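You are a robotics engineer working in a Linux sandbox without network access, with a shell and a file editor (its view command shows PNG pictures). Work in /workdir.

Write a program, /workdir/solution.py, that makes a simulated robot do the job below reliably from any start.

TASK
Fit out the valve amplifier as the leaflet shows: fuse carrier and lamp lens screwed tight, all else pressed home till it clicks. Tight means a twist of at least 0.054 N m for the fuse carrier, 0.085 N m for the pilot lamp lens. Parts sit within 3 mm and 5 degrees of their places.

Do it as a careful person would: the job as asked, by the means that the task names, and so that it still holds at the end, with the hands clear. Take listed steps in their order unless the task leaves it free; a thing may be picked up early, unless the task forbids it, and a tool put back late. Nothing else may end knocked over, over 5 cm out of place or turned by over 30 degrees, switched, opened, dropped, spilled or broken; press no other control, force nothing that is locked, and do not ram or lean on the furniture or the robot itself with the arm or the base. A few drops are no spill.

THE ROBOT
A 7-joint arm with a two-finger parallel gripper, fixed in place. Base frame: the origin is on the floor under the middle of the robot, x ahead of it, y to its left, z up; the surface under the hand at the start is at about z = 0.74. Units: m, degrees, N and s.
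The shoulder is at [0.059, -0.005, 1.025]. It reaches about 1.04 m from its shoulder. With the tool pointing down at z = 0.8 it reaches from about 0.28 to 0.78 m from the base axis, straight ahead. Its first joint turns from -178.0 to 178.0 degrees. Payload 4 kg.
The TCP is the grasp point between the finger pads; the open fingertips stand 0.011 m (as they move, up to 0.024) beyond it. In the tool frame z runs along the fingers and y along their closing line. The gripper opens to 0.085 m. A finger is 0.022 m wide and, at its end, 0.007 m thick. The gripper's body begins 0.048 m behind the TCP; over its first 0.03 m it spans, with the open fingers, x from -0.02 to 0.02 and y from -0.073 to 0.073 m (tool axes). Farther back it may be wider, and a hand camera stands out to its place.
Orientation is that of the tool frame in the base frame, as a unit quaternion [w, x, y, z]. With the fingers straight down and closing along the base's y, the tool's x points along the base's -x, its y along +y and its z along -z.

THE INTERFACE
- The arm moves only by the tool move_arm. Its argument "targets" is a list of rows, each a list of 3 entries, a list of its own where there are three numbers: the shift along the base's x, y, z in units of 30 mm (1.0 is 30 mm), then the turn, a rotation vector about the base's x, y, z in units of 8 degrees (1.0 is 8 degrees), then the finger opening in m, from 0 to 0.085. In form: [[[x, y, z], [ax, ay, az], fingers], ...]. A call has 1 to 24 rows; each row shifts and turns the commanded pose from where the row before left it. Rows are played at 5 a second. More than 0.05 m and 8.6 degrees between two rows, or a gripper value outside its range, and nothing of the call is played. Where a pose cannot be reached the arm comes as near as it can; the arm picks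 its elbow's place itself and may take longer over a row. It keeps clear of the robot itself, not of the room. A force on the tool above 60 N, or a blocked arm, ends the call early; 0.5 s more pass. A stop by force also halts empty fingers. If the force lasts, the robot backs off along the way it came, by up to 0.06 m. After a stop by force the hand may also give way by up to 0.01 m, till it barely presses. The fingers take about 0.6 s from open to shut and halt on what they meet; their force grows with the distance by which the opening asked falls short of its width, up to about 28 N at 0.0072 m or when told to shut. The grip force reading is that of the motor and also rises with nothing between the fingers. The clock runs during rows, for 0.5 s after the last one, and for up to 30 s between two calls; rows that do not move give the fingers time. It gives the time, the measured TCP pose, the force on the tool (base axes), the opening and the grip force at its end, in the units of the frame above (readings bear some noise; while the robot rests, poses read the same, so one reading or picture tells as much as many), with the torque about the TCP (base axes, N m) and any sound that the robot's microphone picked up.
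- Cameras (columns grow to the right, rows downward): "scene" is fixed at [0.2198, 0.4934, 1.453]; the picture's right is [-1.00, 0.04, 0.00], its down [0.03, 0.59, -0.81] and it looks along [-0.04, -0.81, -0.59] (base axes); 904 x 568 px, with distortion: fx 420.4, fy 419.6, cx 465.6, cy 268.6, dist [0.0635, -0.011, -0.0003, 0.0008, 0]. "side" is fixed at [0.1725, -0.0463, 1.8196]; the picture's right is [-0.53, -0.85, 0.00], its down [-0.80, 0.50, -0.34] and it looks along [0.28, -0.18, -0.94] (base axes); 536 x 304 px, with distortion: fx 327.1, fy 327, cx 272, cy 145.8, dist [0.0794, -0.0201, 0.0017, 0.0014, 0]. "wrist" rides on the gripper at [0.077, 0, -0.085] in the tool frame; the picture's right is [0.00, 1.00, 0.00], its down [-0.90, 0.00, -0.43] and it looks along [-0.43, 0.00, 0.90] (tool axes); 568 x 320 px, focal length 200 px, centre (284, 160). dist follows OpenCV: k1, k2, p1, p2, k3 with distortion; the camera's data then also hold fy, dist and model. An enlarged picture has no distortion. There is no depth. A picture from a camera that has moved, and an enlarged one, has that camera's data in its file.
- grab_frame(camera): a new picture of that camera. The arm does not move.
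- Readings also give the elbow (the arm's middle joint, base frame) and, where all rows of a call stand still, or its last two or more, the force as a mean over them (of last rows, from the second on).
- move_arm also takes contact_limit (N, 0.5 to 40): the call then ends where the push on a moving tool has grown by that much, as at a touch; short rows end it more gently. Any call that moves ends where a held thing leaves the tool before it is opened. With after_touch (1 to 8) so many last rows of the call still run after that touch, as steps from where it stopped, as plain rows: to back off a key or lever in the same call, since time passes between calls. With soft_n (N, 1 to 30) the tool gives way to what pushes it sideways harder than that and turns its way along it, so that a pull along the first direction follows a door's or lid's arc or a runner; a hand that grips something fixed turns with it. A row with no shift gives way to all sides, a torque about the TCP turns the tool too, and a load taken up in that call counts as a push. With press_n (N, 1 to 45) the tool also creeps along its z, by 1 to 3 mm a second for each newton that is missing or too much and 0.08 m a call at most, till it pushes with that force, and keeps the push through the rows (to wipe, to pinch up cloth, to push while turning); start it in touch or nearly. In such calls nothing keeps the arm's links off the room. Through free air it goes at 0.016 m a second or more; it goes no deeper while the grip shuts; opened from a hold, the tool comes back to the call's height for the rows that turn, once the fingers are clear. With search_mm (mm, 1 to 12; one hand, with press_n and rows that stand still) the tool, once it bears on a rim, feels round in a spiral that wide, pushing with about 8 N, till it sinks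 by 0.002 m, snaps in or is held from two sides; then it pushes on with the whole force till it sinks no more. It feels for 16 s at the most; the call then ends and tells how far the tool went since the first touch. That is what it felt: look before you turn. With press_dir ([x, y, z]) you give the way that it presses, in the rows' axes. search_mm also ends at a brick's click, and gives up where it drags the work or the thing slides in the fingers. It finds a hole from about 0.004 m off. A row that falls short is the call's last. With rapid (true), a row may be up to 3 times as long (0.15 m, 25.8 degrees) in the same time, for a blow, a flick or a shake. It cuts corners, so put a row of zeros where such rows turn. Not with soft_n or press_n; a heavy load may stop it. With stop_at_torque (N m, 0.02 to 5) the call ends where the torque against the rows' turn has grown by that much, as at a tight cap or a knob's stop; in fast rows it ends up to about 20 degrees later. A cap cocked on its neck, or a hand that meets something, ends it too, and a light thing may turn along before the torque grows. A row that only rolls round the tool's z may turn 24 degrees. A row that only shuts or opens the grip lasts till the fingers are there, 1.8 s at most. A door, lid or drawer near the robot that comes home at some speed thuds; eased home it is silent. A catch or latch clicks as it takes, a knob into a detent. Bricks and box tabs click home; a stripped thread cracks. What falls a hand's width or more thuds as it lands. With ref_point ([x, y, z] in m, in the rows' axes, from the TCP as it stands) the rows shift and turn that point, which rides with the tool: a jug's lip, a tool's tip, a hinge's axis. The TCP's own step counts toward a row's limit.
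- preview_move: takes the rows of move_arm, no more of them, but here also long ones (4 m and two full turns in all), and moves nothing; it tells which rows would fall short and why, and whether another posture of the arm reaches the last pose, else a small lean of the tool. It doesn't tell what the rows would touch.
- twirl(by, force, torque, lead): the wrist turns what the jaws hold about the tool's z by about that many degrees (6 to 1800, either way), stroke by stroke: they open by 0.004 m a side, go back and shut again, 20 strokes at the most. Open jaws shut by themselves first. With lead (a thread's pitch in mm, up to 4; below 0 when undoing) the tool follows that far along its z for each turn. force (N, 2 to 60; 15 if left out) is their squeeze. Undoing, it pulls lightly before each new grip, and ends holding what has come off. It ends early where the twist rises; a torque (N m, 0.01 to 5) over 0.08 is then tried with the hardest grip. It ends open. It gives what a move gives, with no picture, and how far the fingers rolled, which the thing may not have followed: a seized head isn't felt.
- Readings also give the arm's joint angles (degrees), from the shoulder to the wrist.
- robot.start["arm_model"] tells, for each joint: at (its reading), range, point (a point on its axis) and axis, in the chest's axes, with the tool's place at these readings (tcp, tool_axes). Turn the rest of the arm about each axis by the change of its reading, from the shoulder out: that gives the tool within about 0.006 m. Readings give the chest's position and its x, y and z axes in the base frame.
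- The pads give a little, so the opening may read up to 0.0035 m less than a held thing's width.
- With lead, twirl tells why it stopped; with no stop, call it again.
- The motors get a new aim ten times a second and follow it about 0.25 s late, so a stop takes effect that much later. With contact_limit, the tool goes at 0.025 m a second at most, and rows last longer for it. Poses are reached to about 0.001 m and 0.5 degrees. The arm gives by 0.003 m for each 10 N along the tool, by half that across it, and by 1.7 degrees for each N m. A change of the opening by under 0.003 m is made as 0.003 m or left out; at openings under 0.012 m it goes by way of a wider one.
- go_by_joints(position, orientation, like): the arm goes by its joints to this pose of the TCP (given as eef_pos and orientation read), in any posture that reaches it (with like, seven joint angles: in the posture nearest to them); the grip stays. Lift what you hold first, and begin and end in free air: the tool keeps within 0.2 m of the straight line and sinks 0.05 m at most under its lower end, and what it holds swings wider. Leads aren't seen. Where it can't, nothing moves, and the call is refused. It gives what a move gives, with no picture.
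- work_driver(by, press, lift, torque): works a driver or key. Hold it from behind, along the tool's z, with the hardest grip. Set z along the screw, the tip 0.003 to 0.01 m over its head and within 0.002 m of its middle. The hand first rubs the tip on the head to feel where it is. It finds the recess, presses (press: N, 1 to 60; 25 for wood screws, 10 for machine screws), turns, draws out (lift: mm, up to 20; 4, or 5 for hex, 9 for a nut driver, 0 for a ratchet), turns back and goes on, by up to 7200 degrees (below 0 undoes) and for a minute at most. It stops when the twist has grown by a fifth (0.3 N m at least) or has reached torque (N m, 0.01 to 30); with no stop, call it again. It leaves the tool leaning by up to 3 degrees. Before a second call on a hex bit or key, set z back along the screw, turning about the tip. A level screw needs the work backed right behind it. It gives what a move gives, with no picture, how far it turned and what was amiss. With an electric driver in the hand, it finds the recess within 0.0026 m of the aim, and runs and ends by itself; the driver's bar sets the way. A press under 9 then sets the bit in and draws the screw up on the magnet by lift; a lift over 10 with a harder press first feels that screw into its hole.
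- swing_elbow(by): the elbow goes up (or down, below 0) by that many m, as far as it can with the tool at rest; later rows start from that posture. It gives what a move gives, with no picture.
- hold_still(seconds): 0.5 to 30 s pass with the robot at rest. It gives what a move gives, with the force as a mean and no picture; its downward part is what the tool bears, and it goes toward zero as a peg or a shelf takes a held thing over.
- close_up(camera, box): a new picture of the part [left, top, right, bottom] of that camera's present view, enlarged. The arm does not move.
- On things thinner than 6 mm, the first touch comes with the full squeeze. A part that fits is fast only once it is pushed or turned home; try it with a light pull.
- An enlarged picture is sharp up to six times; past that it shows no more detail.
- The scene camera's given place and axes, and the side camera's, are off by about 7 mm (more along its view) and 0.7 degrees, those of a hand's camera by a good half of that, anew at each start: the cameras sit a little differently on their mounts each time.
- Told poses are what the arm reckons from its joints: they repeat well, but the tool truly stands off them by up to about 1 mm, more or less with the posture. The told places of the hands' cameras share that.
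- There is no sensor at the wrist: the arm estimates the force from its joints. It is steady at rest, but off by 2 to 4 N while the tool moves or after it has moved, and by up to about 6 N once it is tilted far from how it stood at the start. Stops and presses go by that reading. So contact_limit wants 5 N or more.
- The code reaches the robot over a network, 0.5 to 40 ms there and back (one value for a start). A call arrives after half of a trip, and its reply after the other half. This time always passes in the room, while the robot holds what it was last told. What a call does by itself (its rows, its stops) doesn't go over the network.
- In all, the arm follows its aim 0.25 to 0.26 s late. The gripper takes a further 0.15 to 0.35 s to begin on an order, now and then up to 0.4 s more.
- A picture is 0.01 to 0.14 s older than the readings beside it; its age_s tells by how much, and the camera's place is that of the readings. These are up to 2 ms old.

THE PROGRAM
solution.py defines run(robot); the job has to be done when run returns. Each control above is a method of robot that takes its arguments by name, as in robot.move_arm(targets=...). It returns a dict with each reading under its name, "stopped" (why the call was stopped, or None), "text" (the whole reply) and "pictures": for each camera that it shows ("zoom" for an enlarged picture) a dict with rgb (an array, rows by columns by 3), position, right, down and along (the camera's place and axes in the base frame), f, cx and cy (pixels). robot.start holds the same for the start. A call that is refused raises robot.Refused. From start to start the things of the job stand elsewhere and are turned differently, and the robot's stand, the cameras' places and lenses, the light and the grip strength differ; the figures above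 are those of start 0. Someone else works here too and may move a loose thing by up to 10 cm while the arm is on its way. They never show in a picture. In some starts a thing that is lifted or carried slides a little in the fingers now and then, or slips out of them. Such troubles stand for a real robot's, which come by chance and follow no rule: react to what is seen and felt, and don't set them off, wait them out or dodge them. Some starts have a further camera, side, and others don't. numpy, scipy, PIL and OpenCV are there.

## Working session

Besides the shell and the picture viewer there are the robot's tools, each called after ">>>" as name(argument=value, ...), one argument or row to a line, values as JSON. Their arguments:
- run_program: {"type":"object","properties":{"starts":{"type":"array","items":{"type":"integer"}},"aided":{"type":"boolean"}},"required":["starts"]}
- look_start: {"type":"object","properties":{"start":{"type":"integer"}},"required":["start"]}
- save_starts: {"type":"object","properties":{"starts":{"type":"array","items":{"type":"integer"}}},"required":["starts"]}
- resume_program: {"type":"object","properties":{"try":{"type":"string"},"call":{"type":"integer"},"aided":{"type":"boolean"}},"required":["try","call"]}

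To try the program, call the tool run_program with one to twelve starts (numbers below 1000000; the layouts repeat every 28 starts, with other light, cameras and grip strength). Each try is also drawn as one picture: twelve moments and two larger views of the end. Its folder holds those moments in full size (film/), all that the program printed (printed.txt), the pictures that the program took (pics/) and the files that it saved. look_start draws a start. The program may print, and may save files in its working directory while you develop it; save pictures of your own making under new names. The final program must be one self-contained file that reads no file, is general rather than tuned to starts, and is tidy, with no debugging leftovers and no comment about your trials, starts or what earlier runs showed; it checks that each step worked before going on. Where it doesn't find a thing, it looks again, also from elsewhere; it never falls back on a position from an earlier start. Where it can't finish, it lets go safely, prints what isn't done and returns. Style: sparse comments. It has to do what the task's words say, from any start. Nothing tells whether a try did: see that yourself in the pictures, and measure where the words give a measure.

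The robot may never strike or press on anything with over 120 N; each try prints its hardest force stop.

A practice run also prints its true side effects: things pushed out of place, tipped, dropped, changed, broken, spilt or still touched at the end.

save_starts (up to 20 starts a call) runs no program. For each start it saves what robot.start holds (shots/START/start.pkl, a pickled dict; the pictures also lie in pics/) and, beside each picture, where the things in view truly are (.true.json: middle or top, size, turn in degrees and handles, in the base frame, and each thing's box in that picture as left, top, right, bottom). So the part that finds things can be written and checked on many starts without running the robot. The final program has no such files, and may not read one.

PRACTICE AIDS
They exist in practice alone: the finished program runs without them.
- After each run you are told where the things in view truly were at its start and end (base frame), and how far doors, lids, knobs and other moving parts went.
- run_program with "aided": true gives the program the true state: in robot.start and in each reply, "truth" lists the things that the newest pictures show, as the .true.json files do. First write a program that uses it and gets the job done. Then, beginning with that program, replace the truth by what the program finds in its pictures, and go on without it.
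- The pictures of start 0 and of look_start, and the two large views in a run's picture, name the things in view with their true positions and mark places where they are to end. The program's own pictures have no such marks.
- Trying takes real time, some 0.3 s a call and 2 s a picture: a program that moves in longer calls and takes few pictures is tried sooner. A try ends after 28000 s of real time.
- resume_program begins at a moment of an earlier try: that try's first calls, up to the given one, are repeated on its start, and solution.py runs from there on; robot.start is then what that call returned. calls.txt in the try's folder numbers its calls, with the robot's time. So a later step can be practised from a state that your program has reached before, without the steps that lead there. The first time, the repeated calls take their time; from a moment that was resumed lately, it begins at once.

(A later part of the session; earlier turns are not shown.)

View /workdir/tmp/a.png

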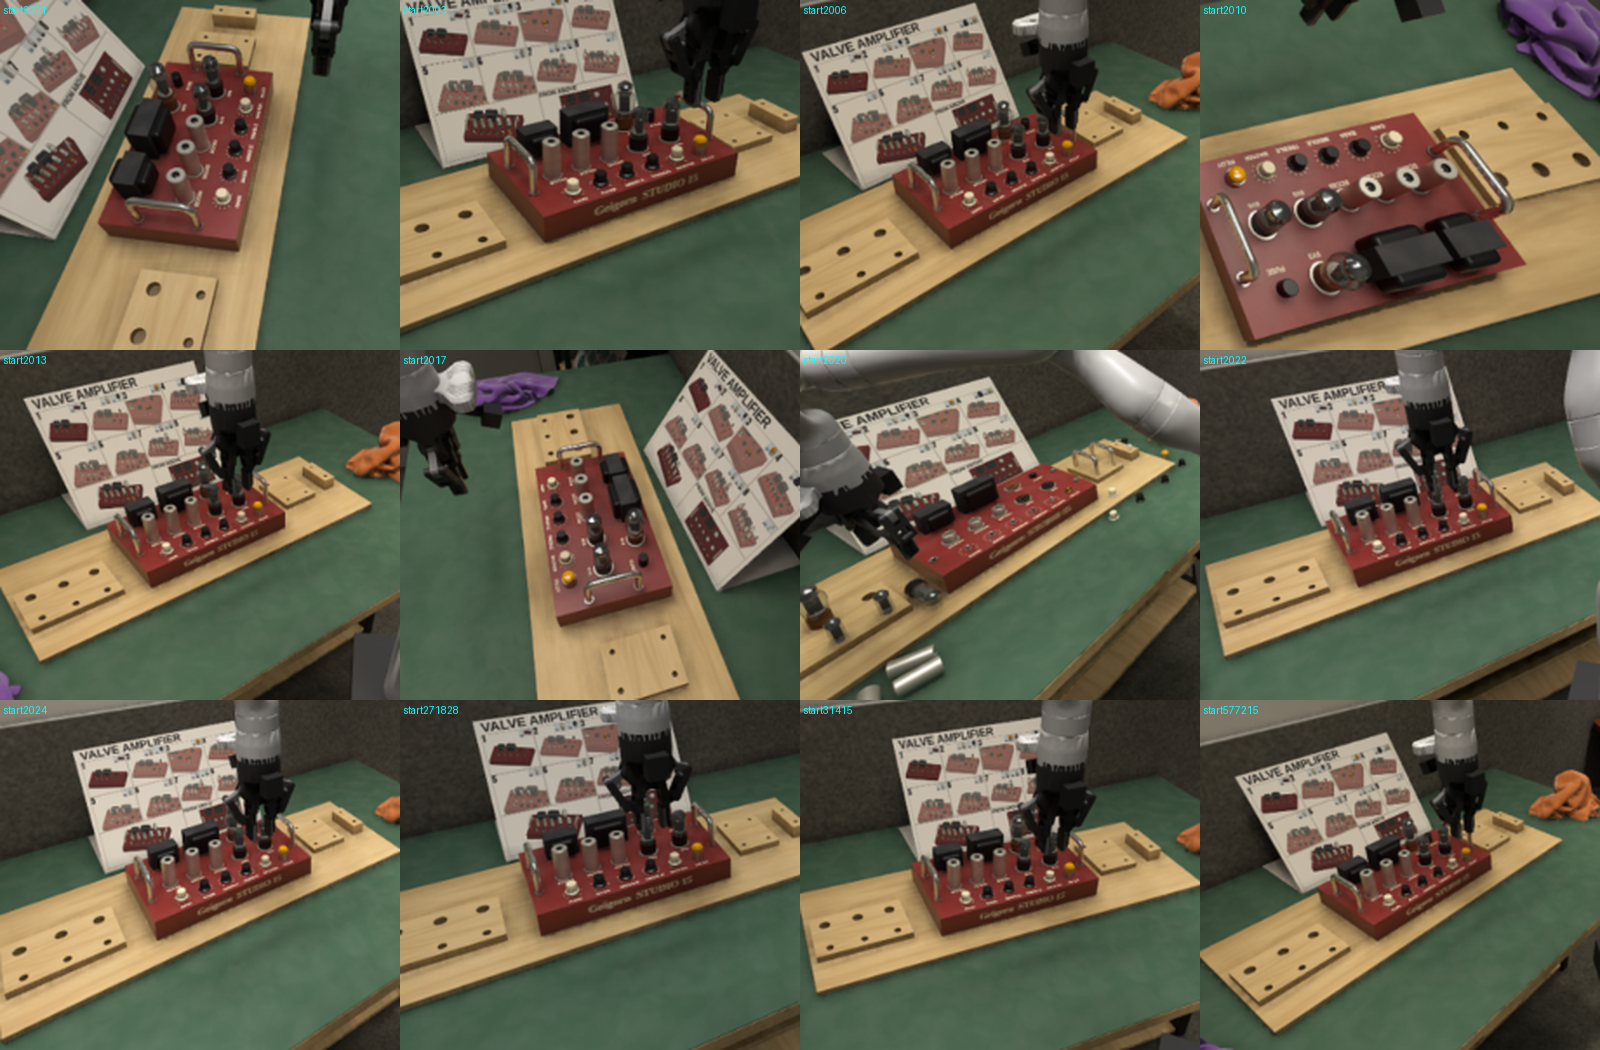

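```bash
cd /workdir && sed -n 1,420p solution.py
```

```text
"""Fits out the valve amplifier in the order of its leaflet.

Everything is planned in the bench frame: origin on the floor under the middle of the chassis,
x to the right along its front, y toward the leaflet, z up. Lengths are in metres.
"""
import contextlib
import copy
import functools
import itertools
from dataclasses import dataclass, replace

import cv2
import numpy as np
from scipy import ndimage
from scipy.optimize import least_squares, milp
from scipy.spatial.transform import Rotation

MM = 0.001
EX, EY, UP = np.eye(3)


class Trouble(Exception):
    """A step did not work out."""


class Lost(Trouble):
    """A part is not where it was thought to be."""


class Unreachable(Trouble):
    """The hand cannot get to a place."""


def unit(v):
    v = np.asarray(v, float)
    return v / np.maximum(np.linalg.norm(v, axis=-1, keepdims=True), 1e-12)


def turn(axis, degrees):
    return Rotation.from_rotvec(unit(axis) * np.radians(np.asarray(degrees, float))[..., None]).as_matrix()


def rotvec(matrix):
    return np.degrees(Rotation.from_matrix(matrix).as_rotvec())


def heading(degrees):
    a = np.radians(degrees)
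    return np.stack([np.cos(a), np.sin(a), np.zeros_like(a)], -1)


def bearing(v):
    return np.degrees(np.arctan2(v[..., 1], v[..., 0]))


def angle_between(a, b):
    return np.degrees(np.arccos(np.clip((unit(a) * unit(b)).sum(-1), -1, 1)))


def wrap(degrees):
    return (degrees + 180) % 360 - 180


def hand_axes(azimuth, lean=0.0):
    """Tool axes with the camera toward azimuth and the fingers leaning that way from straight down."""
    return turn(UP, azimuth) @ turn(EY, -np.asarray(lean, float)) @ np.diag([1.0, -1.0, -1.0])


def frame_along(axis):
    """Axes whose z is the given one."""
    a = unit(np.cross(axis, [0.31, 0.55, 0.775]))
    return np.stack([a, np.cross(axis, a), axis], -1)


def slant(azimuth, tilt):
    tilt = np.radians(tilt)
    return heading(azimuth) * np.sin(tilt)[..., None] + UP * np.cos(tilt)[..., None]


# ---------------------------------------------------------------- the kit, in millimetres where whole

TABLE, BOARD, DECK = 0.740, 0.754, 0.804
DECK_HALF = (0.180, 0.105)
DIALS = np.array([[x, -0.072, DECK] for x in (-0.115, -0.067, -0.019, 0.029, 0.077)])
LABELS = DIALS[[0, -1]] - 0.0235 * EY

BLOCKS = {  # x, y and z ranges
    "table": (-665, 720, -420, 385, 690, 740),
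    "board": (-428, 428, -154, 154, 730, 754),
    "rack": (-418, -230, -83, 33, 750, 768),
    "handle block": (233, 327, -43, 83, 750, 767),
    "bulb block": (368, 402, -33, 63, 750, 783),
    "wall": (-1500, 1500, 385, 600, 0, 2000),
    "shelf": (-1200, -675, -600, 400, 0, 2000),
}
CHASSIS = {
    "chassis": (-180, 180, -105, 105, 750, 804),
    "big core": (-55, 23, 50, 91, 800, 863),
    "big bells": (-48, 16, 32, 106, 800, 856),
    "small core": (-146, -75, 50, 91, 800, 851),
    "small bells": (-138, -82, 36, 104, 800, 846),
}
POSTS = [(x / MM, -72, 4, 815) for x in DIALS[:, 0]] + [(x, -12, 12.5, 820) for x in (-118, -66, -14)]  # x, y, r, top
POSTS += [(46, -8, 16, 808.3), (112, -8, 16, 808.3), (66, 66, 16, 808.3), (124, -72, 8.5, 809), (122, 66, 9.5, 809)]

FINISHES = {  # what a pixel counts for: as it is, if loose, dark, pale, orange; and the finish's shine
    "black": (-1.0, 1.0, 1.0, 0.0, -0.8, 0.0),
    "cream": (-0.8, 0.3, -0.2, 1.5, -0.3, 0.5),
    "ceramic": (-0.8, 0.9, 0.0, 0.9, -0.5, 0.0),
    "steel": (-0.8, 0.3, 0.7, 1.5, -0.3, 0.85),
    "hollow": (-0.6, 0.3, 1.0, 1.0, -0.3, 0.0),
    "glass": (-0.8, 0.4, 1.4, 0.8, -0.3, 0.0),
    "getter": (-0.9, 0.5, 1.4, 0.8, -0.3, 0.4),
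    "pins": (-0.2, 0.0, 0.6, 0.8, 0.3, 0.0),
    "mirror": (-0.4, 0.3, 0.6, 0.8, -0.2, 1.0),
    "orange": (-1.0, 0.6, -0.3, 0.0, 1.8, 0.0),
}


@dataclass(eq=False)
class Kind:
    """A turned part."""
    name: str
    outline: tuple  # (height, radius, finish up to the next point), from the middle of the foot to the top
    mark: str  # the finish that tells it from others
    grips: tuple = ()  # ranges of height where the fingers may take it
    peg: float = 0  # length that goes into a hole
    rings: tuple = ()  # (height, radius) of discs seen through the glass

    def __post_init__(self):
        self.heights, self.radii = np.array([row[:2] for row in self.outline], float).T * MM
        self.length, self.radius, self.peg = self.heights.max(), self.radii.max(), self.peg * MM
        self.finishes = [row[2] for row in self.outline[:-1]]
        self.sides = np.hypot(np.diff(self.heights), np.diff(self.radii))
        self.normals = np.c_[np.diff(self.heights), -np.diff(self.radii)] / self.sides[:, None]
        self.drums = []
        for a, b, r in zip(self.heights[:-1], self.heights[1:], np.maximum(self.radii[:-1], self.radii[1:])):
            if b > a and self.drums and abs(r - self.drums[-1][2]) < 1.2 * MM:
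                self.drums[-1] = self.drums[-1][0], b, max(r, self.drums[-1][2])
            elif b > a:
                self.drums.append((a, b, r))

    def radius_at(self, height):
        return np.interp(height, self.heights[1:-1], self.radii[1:-1])


def knob(colour):
    outline = (0, 0, colour), (0, 12, colour), (3, 12, colour), (5, 9.4, colour), (19, 8.7, colour), (19, 0)
    return Kind(colour + " knob", outline, colour, ((5.5, 19),))


def rod(name, length, radius):
    return Kind(name, ((0, 0, "steel"), (0, radius, "steel"), (length, radius, "steel"), (length, 0)), "steel")


BULB = Kind("pilot bulb", ((0, 0, "pins"), (0, 4, "pins"), (8, 4, "cream"), (8.5, 6, "cream"), (22, 6, "cream"),
                           (25.3, 3.6, "cream"), (25.7, 0)), "cream", ((9, 22),), 8)
FUSE = Kind("fuse carrier", ((0, 0, "steel"), (1.3, 3.1, "steel"), (5, 3.2, "ceramic"), (22.5, 3.2, "steel"),
                             (27.5, 3.2, "black"), (27.5, 9.2, "black"), (43.6, 9.2, "black"), (43.6, 0)),
            "ceramic", ((28, 43.5),), 27)
LENS = Kind("lamp lens", ((0, 0, "hollow"), (0, 12.3, "mirror"), (17, 12.3, "mirror"), (17, 11.2, "orange"),
                          (24, 11.2, "orange"), (28.3, 8, "orange"), (30, 0)), "orange", ((0.5, 16.5),))
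CREAM_KNOB, BLACK_KNOB = knob("cream"), knob("black")
SMALL = Kind("small valve", ((0, 0, "pins"), (0, 6.3, "pins"), (6, 6.3, "pins"), (7, 10.4, "glass"),
                             (44, 10.4, "getter"), (48, 10.1, "getter"), (53, 5.8, "getter"), (55, 0)),
             "getter", ((8, 47),), 6, ((14, 8), (39.5, 8)))
SHIELD = Kind("valve shield", ((0, 0, "hollow"), (0, 13.9, "steel"), (58.5, 13.9, "steel"), (60, 12, "steel"),
                               (60, 5.5, "black"), (60, 0)), "steel", ((1, 58),))
OCTAL = (0, 0, "pins"), (0, 3.7, "pins"), (3.5, 3.7, "pins"), (3.5, 9.7, "pins")
POWER = Kind("power valve", (*OCTAL, (12.5, 9.7, "black"), (12.5, 15.9, "black"), (31, 15.9, "black"),
                             (31, 14.5, "glass"), (67.5, 14.5, "getter"), (73, 14, "getter"), (80, 8.5, "getter"),
                             (83, 0)), "black", ((13, 30.5), (31.5, 71)), 12.5, ((39.5, 12), (67, 12)))
RECTIFIER = Kind("rectifier", (*OCTAL, (12.5, 9.7, "orange"), (12.5, 15.9, "orange"), (30.5, 15.9, "orange"),
                               (30.5, 14.5, "glass"), (39, 15.5, "glass"), (61, 19.5, "glass"), (71, 17.5, "glass"),
                               (80, 13, "glass"), (85.5, 12.6, "getter"), (91, 12.3, "getter"), (95, 7.5, "getter"),
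                               (97, 0)), "orange", ((13, 30), (56, 66), (80, 91)), 12.5, ((39.5, 12), (75, 12)))
BAR, LEG, PEG = rod("bar", 70, 6), rod("leg", 42, 6), rod("peg", 10, 3.7)
HANDLE = Kind("handle", rod("", 68, 51).outline, "steel", peg=10)
BAR_HEIGHT, LEG_SPREAD = 0.0625, 0.045
HANDLE_BALLS = np.array([(0, y, z, 3.7 if z < 10 else 6) for z in (3.7, 16, 25, 34, 43, 52) for y in (-45, 45)]
                        + [(0, y, 62.5, 6) for y in range(-36, 37, 9)]) * MM  # x, y, z and radius; the pegs first


@dataclass(eq=False)
class Part:
    kind: Kind
    foot: np.ndarray
    frame: np.ndarray  # its z runs from foot to top; a handle's bar lies along its y
    score: float = 0.0

    @classmethod
    def about(cls, kind, middle, axis, score=0.0):
        return cls(kind, middle - axis * kind.length / 2, frame_along(axis), score)

    @property
    def axis(self):
        return self.frame[:, 2]

    @property
    def middle(self):
        return self.at(self.kind.length / 2)

    def at(self, height):
        return self.foot + np.asarray(height)[..., None] * self.axis

    def carried(self, p, r):
        """The part as it lies when the frame that it is given in takes that pose."""
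        return Part(self.kind, p + r @ self.foot, r @ self.frame, self.score)

    def seen_from(self, p, r):
        return self.carried(-p @ r, r.T)

    def moved(self, shift, spin=(0, 0, 0)):
        r = Rotation.from_rotvec(spin).as_matrix()
        return self.carried(self.middle + shift - r @ self.middle, r)

    def pieces(self):
        """The turned parts that it consists of."""
        if self.kind is not HANDLE:
            return [self]
        pieces = [Part.about(BAR, BAR_HEIGHT * UP, EY)]
        pieces += [Part(kind, np.array([0, y, z]), np.eye(3)) for y in (-LEG_SPREAD, LEG_SPREAD)
                   for kind, z in ((LEG, HANDLE.peg), (PEG, 0))]
        return [piece.carried(self.foot, self.frame) for piece in pieces]

    def drums(self):
        stretch = {BAR: 0.016}
        return [(piece.at((a + b) / 2), piece.axis, (b - a) / 2 + stretch.get(piece.kind, 0), radius)
                for piece in self.pieces() for a, b, radius in piece.kind.drums]

    def skin(self, spacing=0.005):
        """Points on its surface."""
        points = []
        for piece in self.pieces():
            kind = piece.kind
            heights = np.r_[kind.heights + 1e-6, kind.heights - 1e-6, np.arange(0, kind.length, spacing)]
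            heights = np.unique(heights.clip(0, kind.length))
            ring = heading(np.arange(0, 360, 30)) @ piece.frame.T
            points.append(piece.at(heights)[:, None] + kind.radius_at(heights)[:, None, None] * ring)
        return np.vstack(points).reshape(-1, 3)


def upright(kind, x, y, z):
    return Part(kind, np.array([x, y, z]) * MM, np.eye(3))


HOLDERS = [upright(BULB, 385, -15, 775), upright(FUSE, 385, 45, 756)]
HOLDERS += [upright(kind, x, y, z) for x in (-258, -324, -390)
            for kind, y, z in ((SMALL, -64, 762), (POWER, 6, 755.5), (RECTIFIER, 6, 755.5))]
HOLDERS += [upright(HANDLE, x, 20, 758) for x in (250, 310)]


@dataclass(eq=False)
class Seat:
    label: str
    home: Part
    rim: float  # height of the foot where a part that is off centre is held up
    clear: float  # height of the foot over all that stands on the seat
    torque: float = 0  # to screw it with

    def __post_init__(self):
        self.on_chassis = self.home.foot


def stands_in(part, seat):
    return (part.kind is seat.home.kind and np.linalg.norm((part.foot - seat.home.foot)[:2]) < 0.004
            and angle_between(part.axis, UP) < 6 and part.foot[2] < seat.rim - 0.0015)


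SEATS = [Seat("PILOT", upright(BULB, 124, -72, 801), 0.809, 0.809),
         Seat("FUSE", upright(FUSE, 122, 66, 782), 0.809, 0.809, 0.08),
         Seat("PILOT", upright(LENS, 124, -72, 804), 0.811, 0.827, 0.12)]
SEATS += [Seat(f"dial {i + 1}", upright(BLACK_KNOB if 0 < i < 4 else CREAM_KNOB, x / MM, -72, 806), 0.815, 0.815)
          for i, x in enumerate(DIALS[:, 0])]
SEATS += [Seat(f"ECC83 {i + 1}", upright(kind, x, -12, z), rim, clear)
          for kind, z, rim, clear in ((SMALL, 805, 0.814, 0.820), (SHIELD, 804, 0.820, 0.860))
          for i, x in enumerate((-118, -66, -14))]
SEATS += [Seat(label, upright(kind, x, y, 796), 0.8083, 0.8083) for label, kind, x, y in
          (("5Y3", RECTIFIER, 66, 66), ("left 6V6", POWER, 46, -8), ("right 6V6", POWER, 112, -8))]
SEATS += [Seat(side + " grommets", upright(HANDLE, x, 0, 796), 0.806, 0.806)
          for side, x in (("left", -166), ("right", 166))]


# ---------------------------------------------------------------- arm

UPPER_ARM, FOREARM, WRIST_TO_TCP = 0.4208, 0.3144, 0.3095
JOINT_LOW = np.array([-175, -126, -175, 2, -175, -117, -175])
JOINT_HIGH = np.array([175, 126, 175, 145, 175, 117, 175])
JOINT_MARGIN = np.array([15, 10, 10, 12, 12, 6, 12])
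FLANGE = np.diag([-1.0, -1.0, 1.0])
FULL_OPEN = 0.085
STILL = np.zeros(3), np.zeros(3)


class Kinematics:
    """The arm as a shoulder, an elbow and a wrist, in the bench frame."""

    def __init__(self, shoulder, yaw):
        self.shoulder = shoulder
        self.base = turn(UP, yaw)

    def forward(self, q):
        r = self.base @ turn(UP, q[..., 0]) @ turn(EY, q[..., 1]) @ turn(UP, -q[..., 2])
        p = self.shoulder + UPPER_ARM * r[..., 2]
        r = r @ turn(EY, q[..., 3])
        p = p + FOREARM * r[..., 2]
        r = r @ turn(UP, -q[..., 4]) @ turn(EY, q[..., 5]) @ turn(UP, -q[..., 6]) @ FLANGE
        return p + WRIST_TO_TCP * r[..., 2], r

    def elbow(self, q):
        return self.shoulder + UPPER_ARM * (self.base @ turn(UP, q[..., 0]) @ turn(EY, q[..., 1]))[..., 2]

    def inverse(self, p, r, roll=0.0):
        """Joint angles for poses, the fifth near roll, and by how many degrees they keep inside their range."""
        w = (p - WRIST_TO_TCP * r[..., 2] - self.shoulder) @ self.base
        d = np.linalg.norm(w, axis=-1)
        bend = (d ** 2 - UPPER_ARM ** 2 - FOREARM ** 2) / (2 * UPPER_ARM * FOREARM)
        q4 = np.arccos(np.clip(bend, -1, 1))
        q2 = np.arccos(w[..., 2] / d) - np.arctan2(FOREARM * np.sin(q4), UPPER_ARM + FOREARM * np.cos(q4))
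        forearm = self.base @ turn(UP, bearing(w)) @ turn(EY, np.degrees(q2 + q4))
        hand = np.swapaxes(forearm, -1, -2) @ r @ FLANGE
        side = np.where(np.abs(wrap(bearing(hand[..., 2]) + roll)) > 101, -1.0, 1.0)
        q5 = -np.arctan2(side * hand[..., 1, 2], side * hand[..., 0, 2])
        q6 = side * np.arccos(np.clip(hand[..., 2, 2], -1, 1))
        q7 = -np.arctan2(side * hand[..., 2, 1], -side * hand[..., 2, 0])
        q = np.degrees(np.stack([np.radians(bearing(w)), q2, 0 * q2, q4, q5, q6, q7], -1))
        room = (np.minimum(q - JOINT_LOW, JOINT_HIGH - q) - JOINT_MARGIN).min(-1)
        return q, room - 100 * np.maximum(bend - 1, 0)

    def room_beside(self, p, r, q):
        """The room at poses close to those of q; none if the wrist would have to swing round."""
        near, room = self.inverse(p, r)
        return np.where(np.abs(near - q).max(-1) < 60, room, -90)


class Arm:
    """The robot's controls, with poses in the bench frame."""

    def __init__(self, robot):
        self.robot = robot
        self.reading = robot.start
        self.opening = FULL_OPEN
        self.snapped = False
        self.load = None  # the held part, in the tool frame
        self.origin, self.axes = np.zeros(3), np.eye(3)
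        self.offset = np.zeros(3)  # of the hand's own reckoning from the camera's
        self.aim = self.p, self.r
        self.set_bench(np.zeros(3), 0.0)

    def set_bench(self, origin, yaw):
        p, r = self.origin + self.axes @ self.aim[0], self.axes @ self.aim[1]
        self.origin, self.yaw, self.axes = np.asarray(origin, float), yaw, turn(UP, yaw)
        self.aim = (p - self.origin) @ self.axes, self.axes.T @ r
        start = self.robot.start
        points = np.array(start["arm_model"]["point"])
        shoulder = np.array(start["chest position"]) + [points[0, 0], points[0, 1], points[1, 2]]
        self.kin = Kinematics((shoulder - self.origin) @ self.axes, -yaw)

    @property
    def p(self):
        return (np.array(self.reading["eef_pos"]) - self.origin) @ self.axes - self.offset

    @property
    def r(self):
        return self.axes.T @ Rotation.from_quat(np.roll(self.reading["orientation"], -1)).as_matrix()

    @property
    def q(self):
        return np.array(self.reading["joint angles"])

    @property
    def force(self):
        return np.array(self.reading.get("mean force", self.reading["force"])) @ self.axes

    @property
    def width(self):
        return self.reading["width"]

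    def learn(self, p):
        """Takes note that a seat has drawn the tool to where the camera puts p."""
        change = 0.5 * (self.p - p).clip(-0.002, 0.002) * [1, 1, 0]
        self.offset = self.offset + change
        self.aim = self.aim[0] - change, self.aim[1]

    def ask(self, name, **arguments):
        try:
            reply = getattr(self.robot, name)(**arguments)
        except self.robot.Refused as refusal:
            raise Trouble(f"{name} was refused: {refusal}") from refusal
        self.snapped |= any(line.startswith("heard") and "snap" in line for line in reply["text"].split("\n"))
        return reply

    def call(self, name, **arguments):
        self.reading = self.ask(name, **arguments)
        self.sync()
        return self.reading

    def sync(self):
        """Takes the measured pose for the commanded one, as it is in free air."""
        self.aim = self.p, self.r

    def play(self, steps, **options):
        """Plays (shift, turn) steps from the commanded pose; tells why they ended early, if they did."""
        for i in range(0, len(steps), 24):
            p, r = self.aim
            rows = []
            for shift, spin in steps[i:i + 24]:
                rows.append([(self.axes @ shift / 0.03).tolist(), (self.axes @ spin / 8).tolist(), float(self.opening)])
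                p, r = p + shift, Rotation.from_rotvec(spin, degrees=True).as_matrix() @ r
            reply = self.call("move_arm", targets=rows, **options)
            if self.load is not None and self.width < 0.004:
                kind, self.load = self.load.kind, None
                raise Lost(f"the {kind.name} slipped out")
            if reply["stopped"] or "out of reach" in reply["text"]:
                return reply["stopped"] or "out of reach"
            if "press_n" not in options:
                self.aim = p, r
        return None

    def follow(self, legs, rest=1, **options):
```

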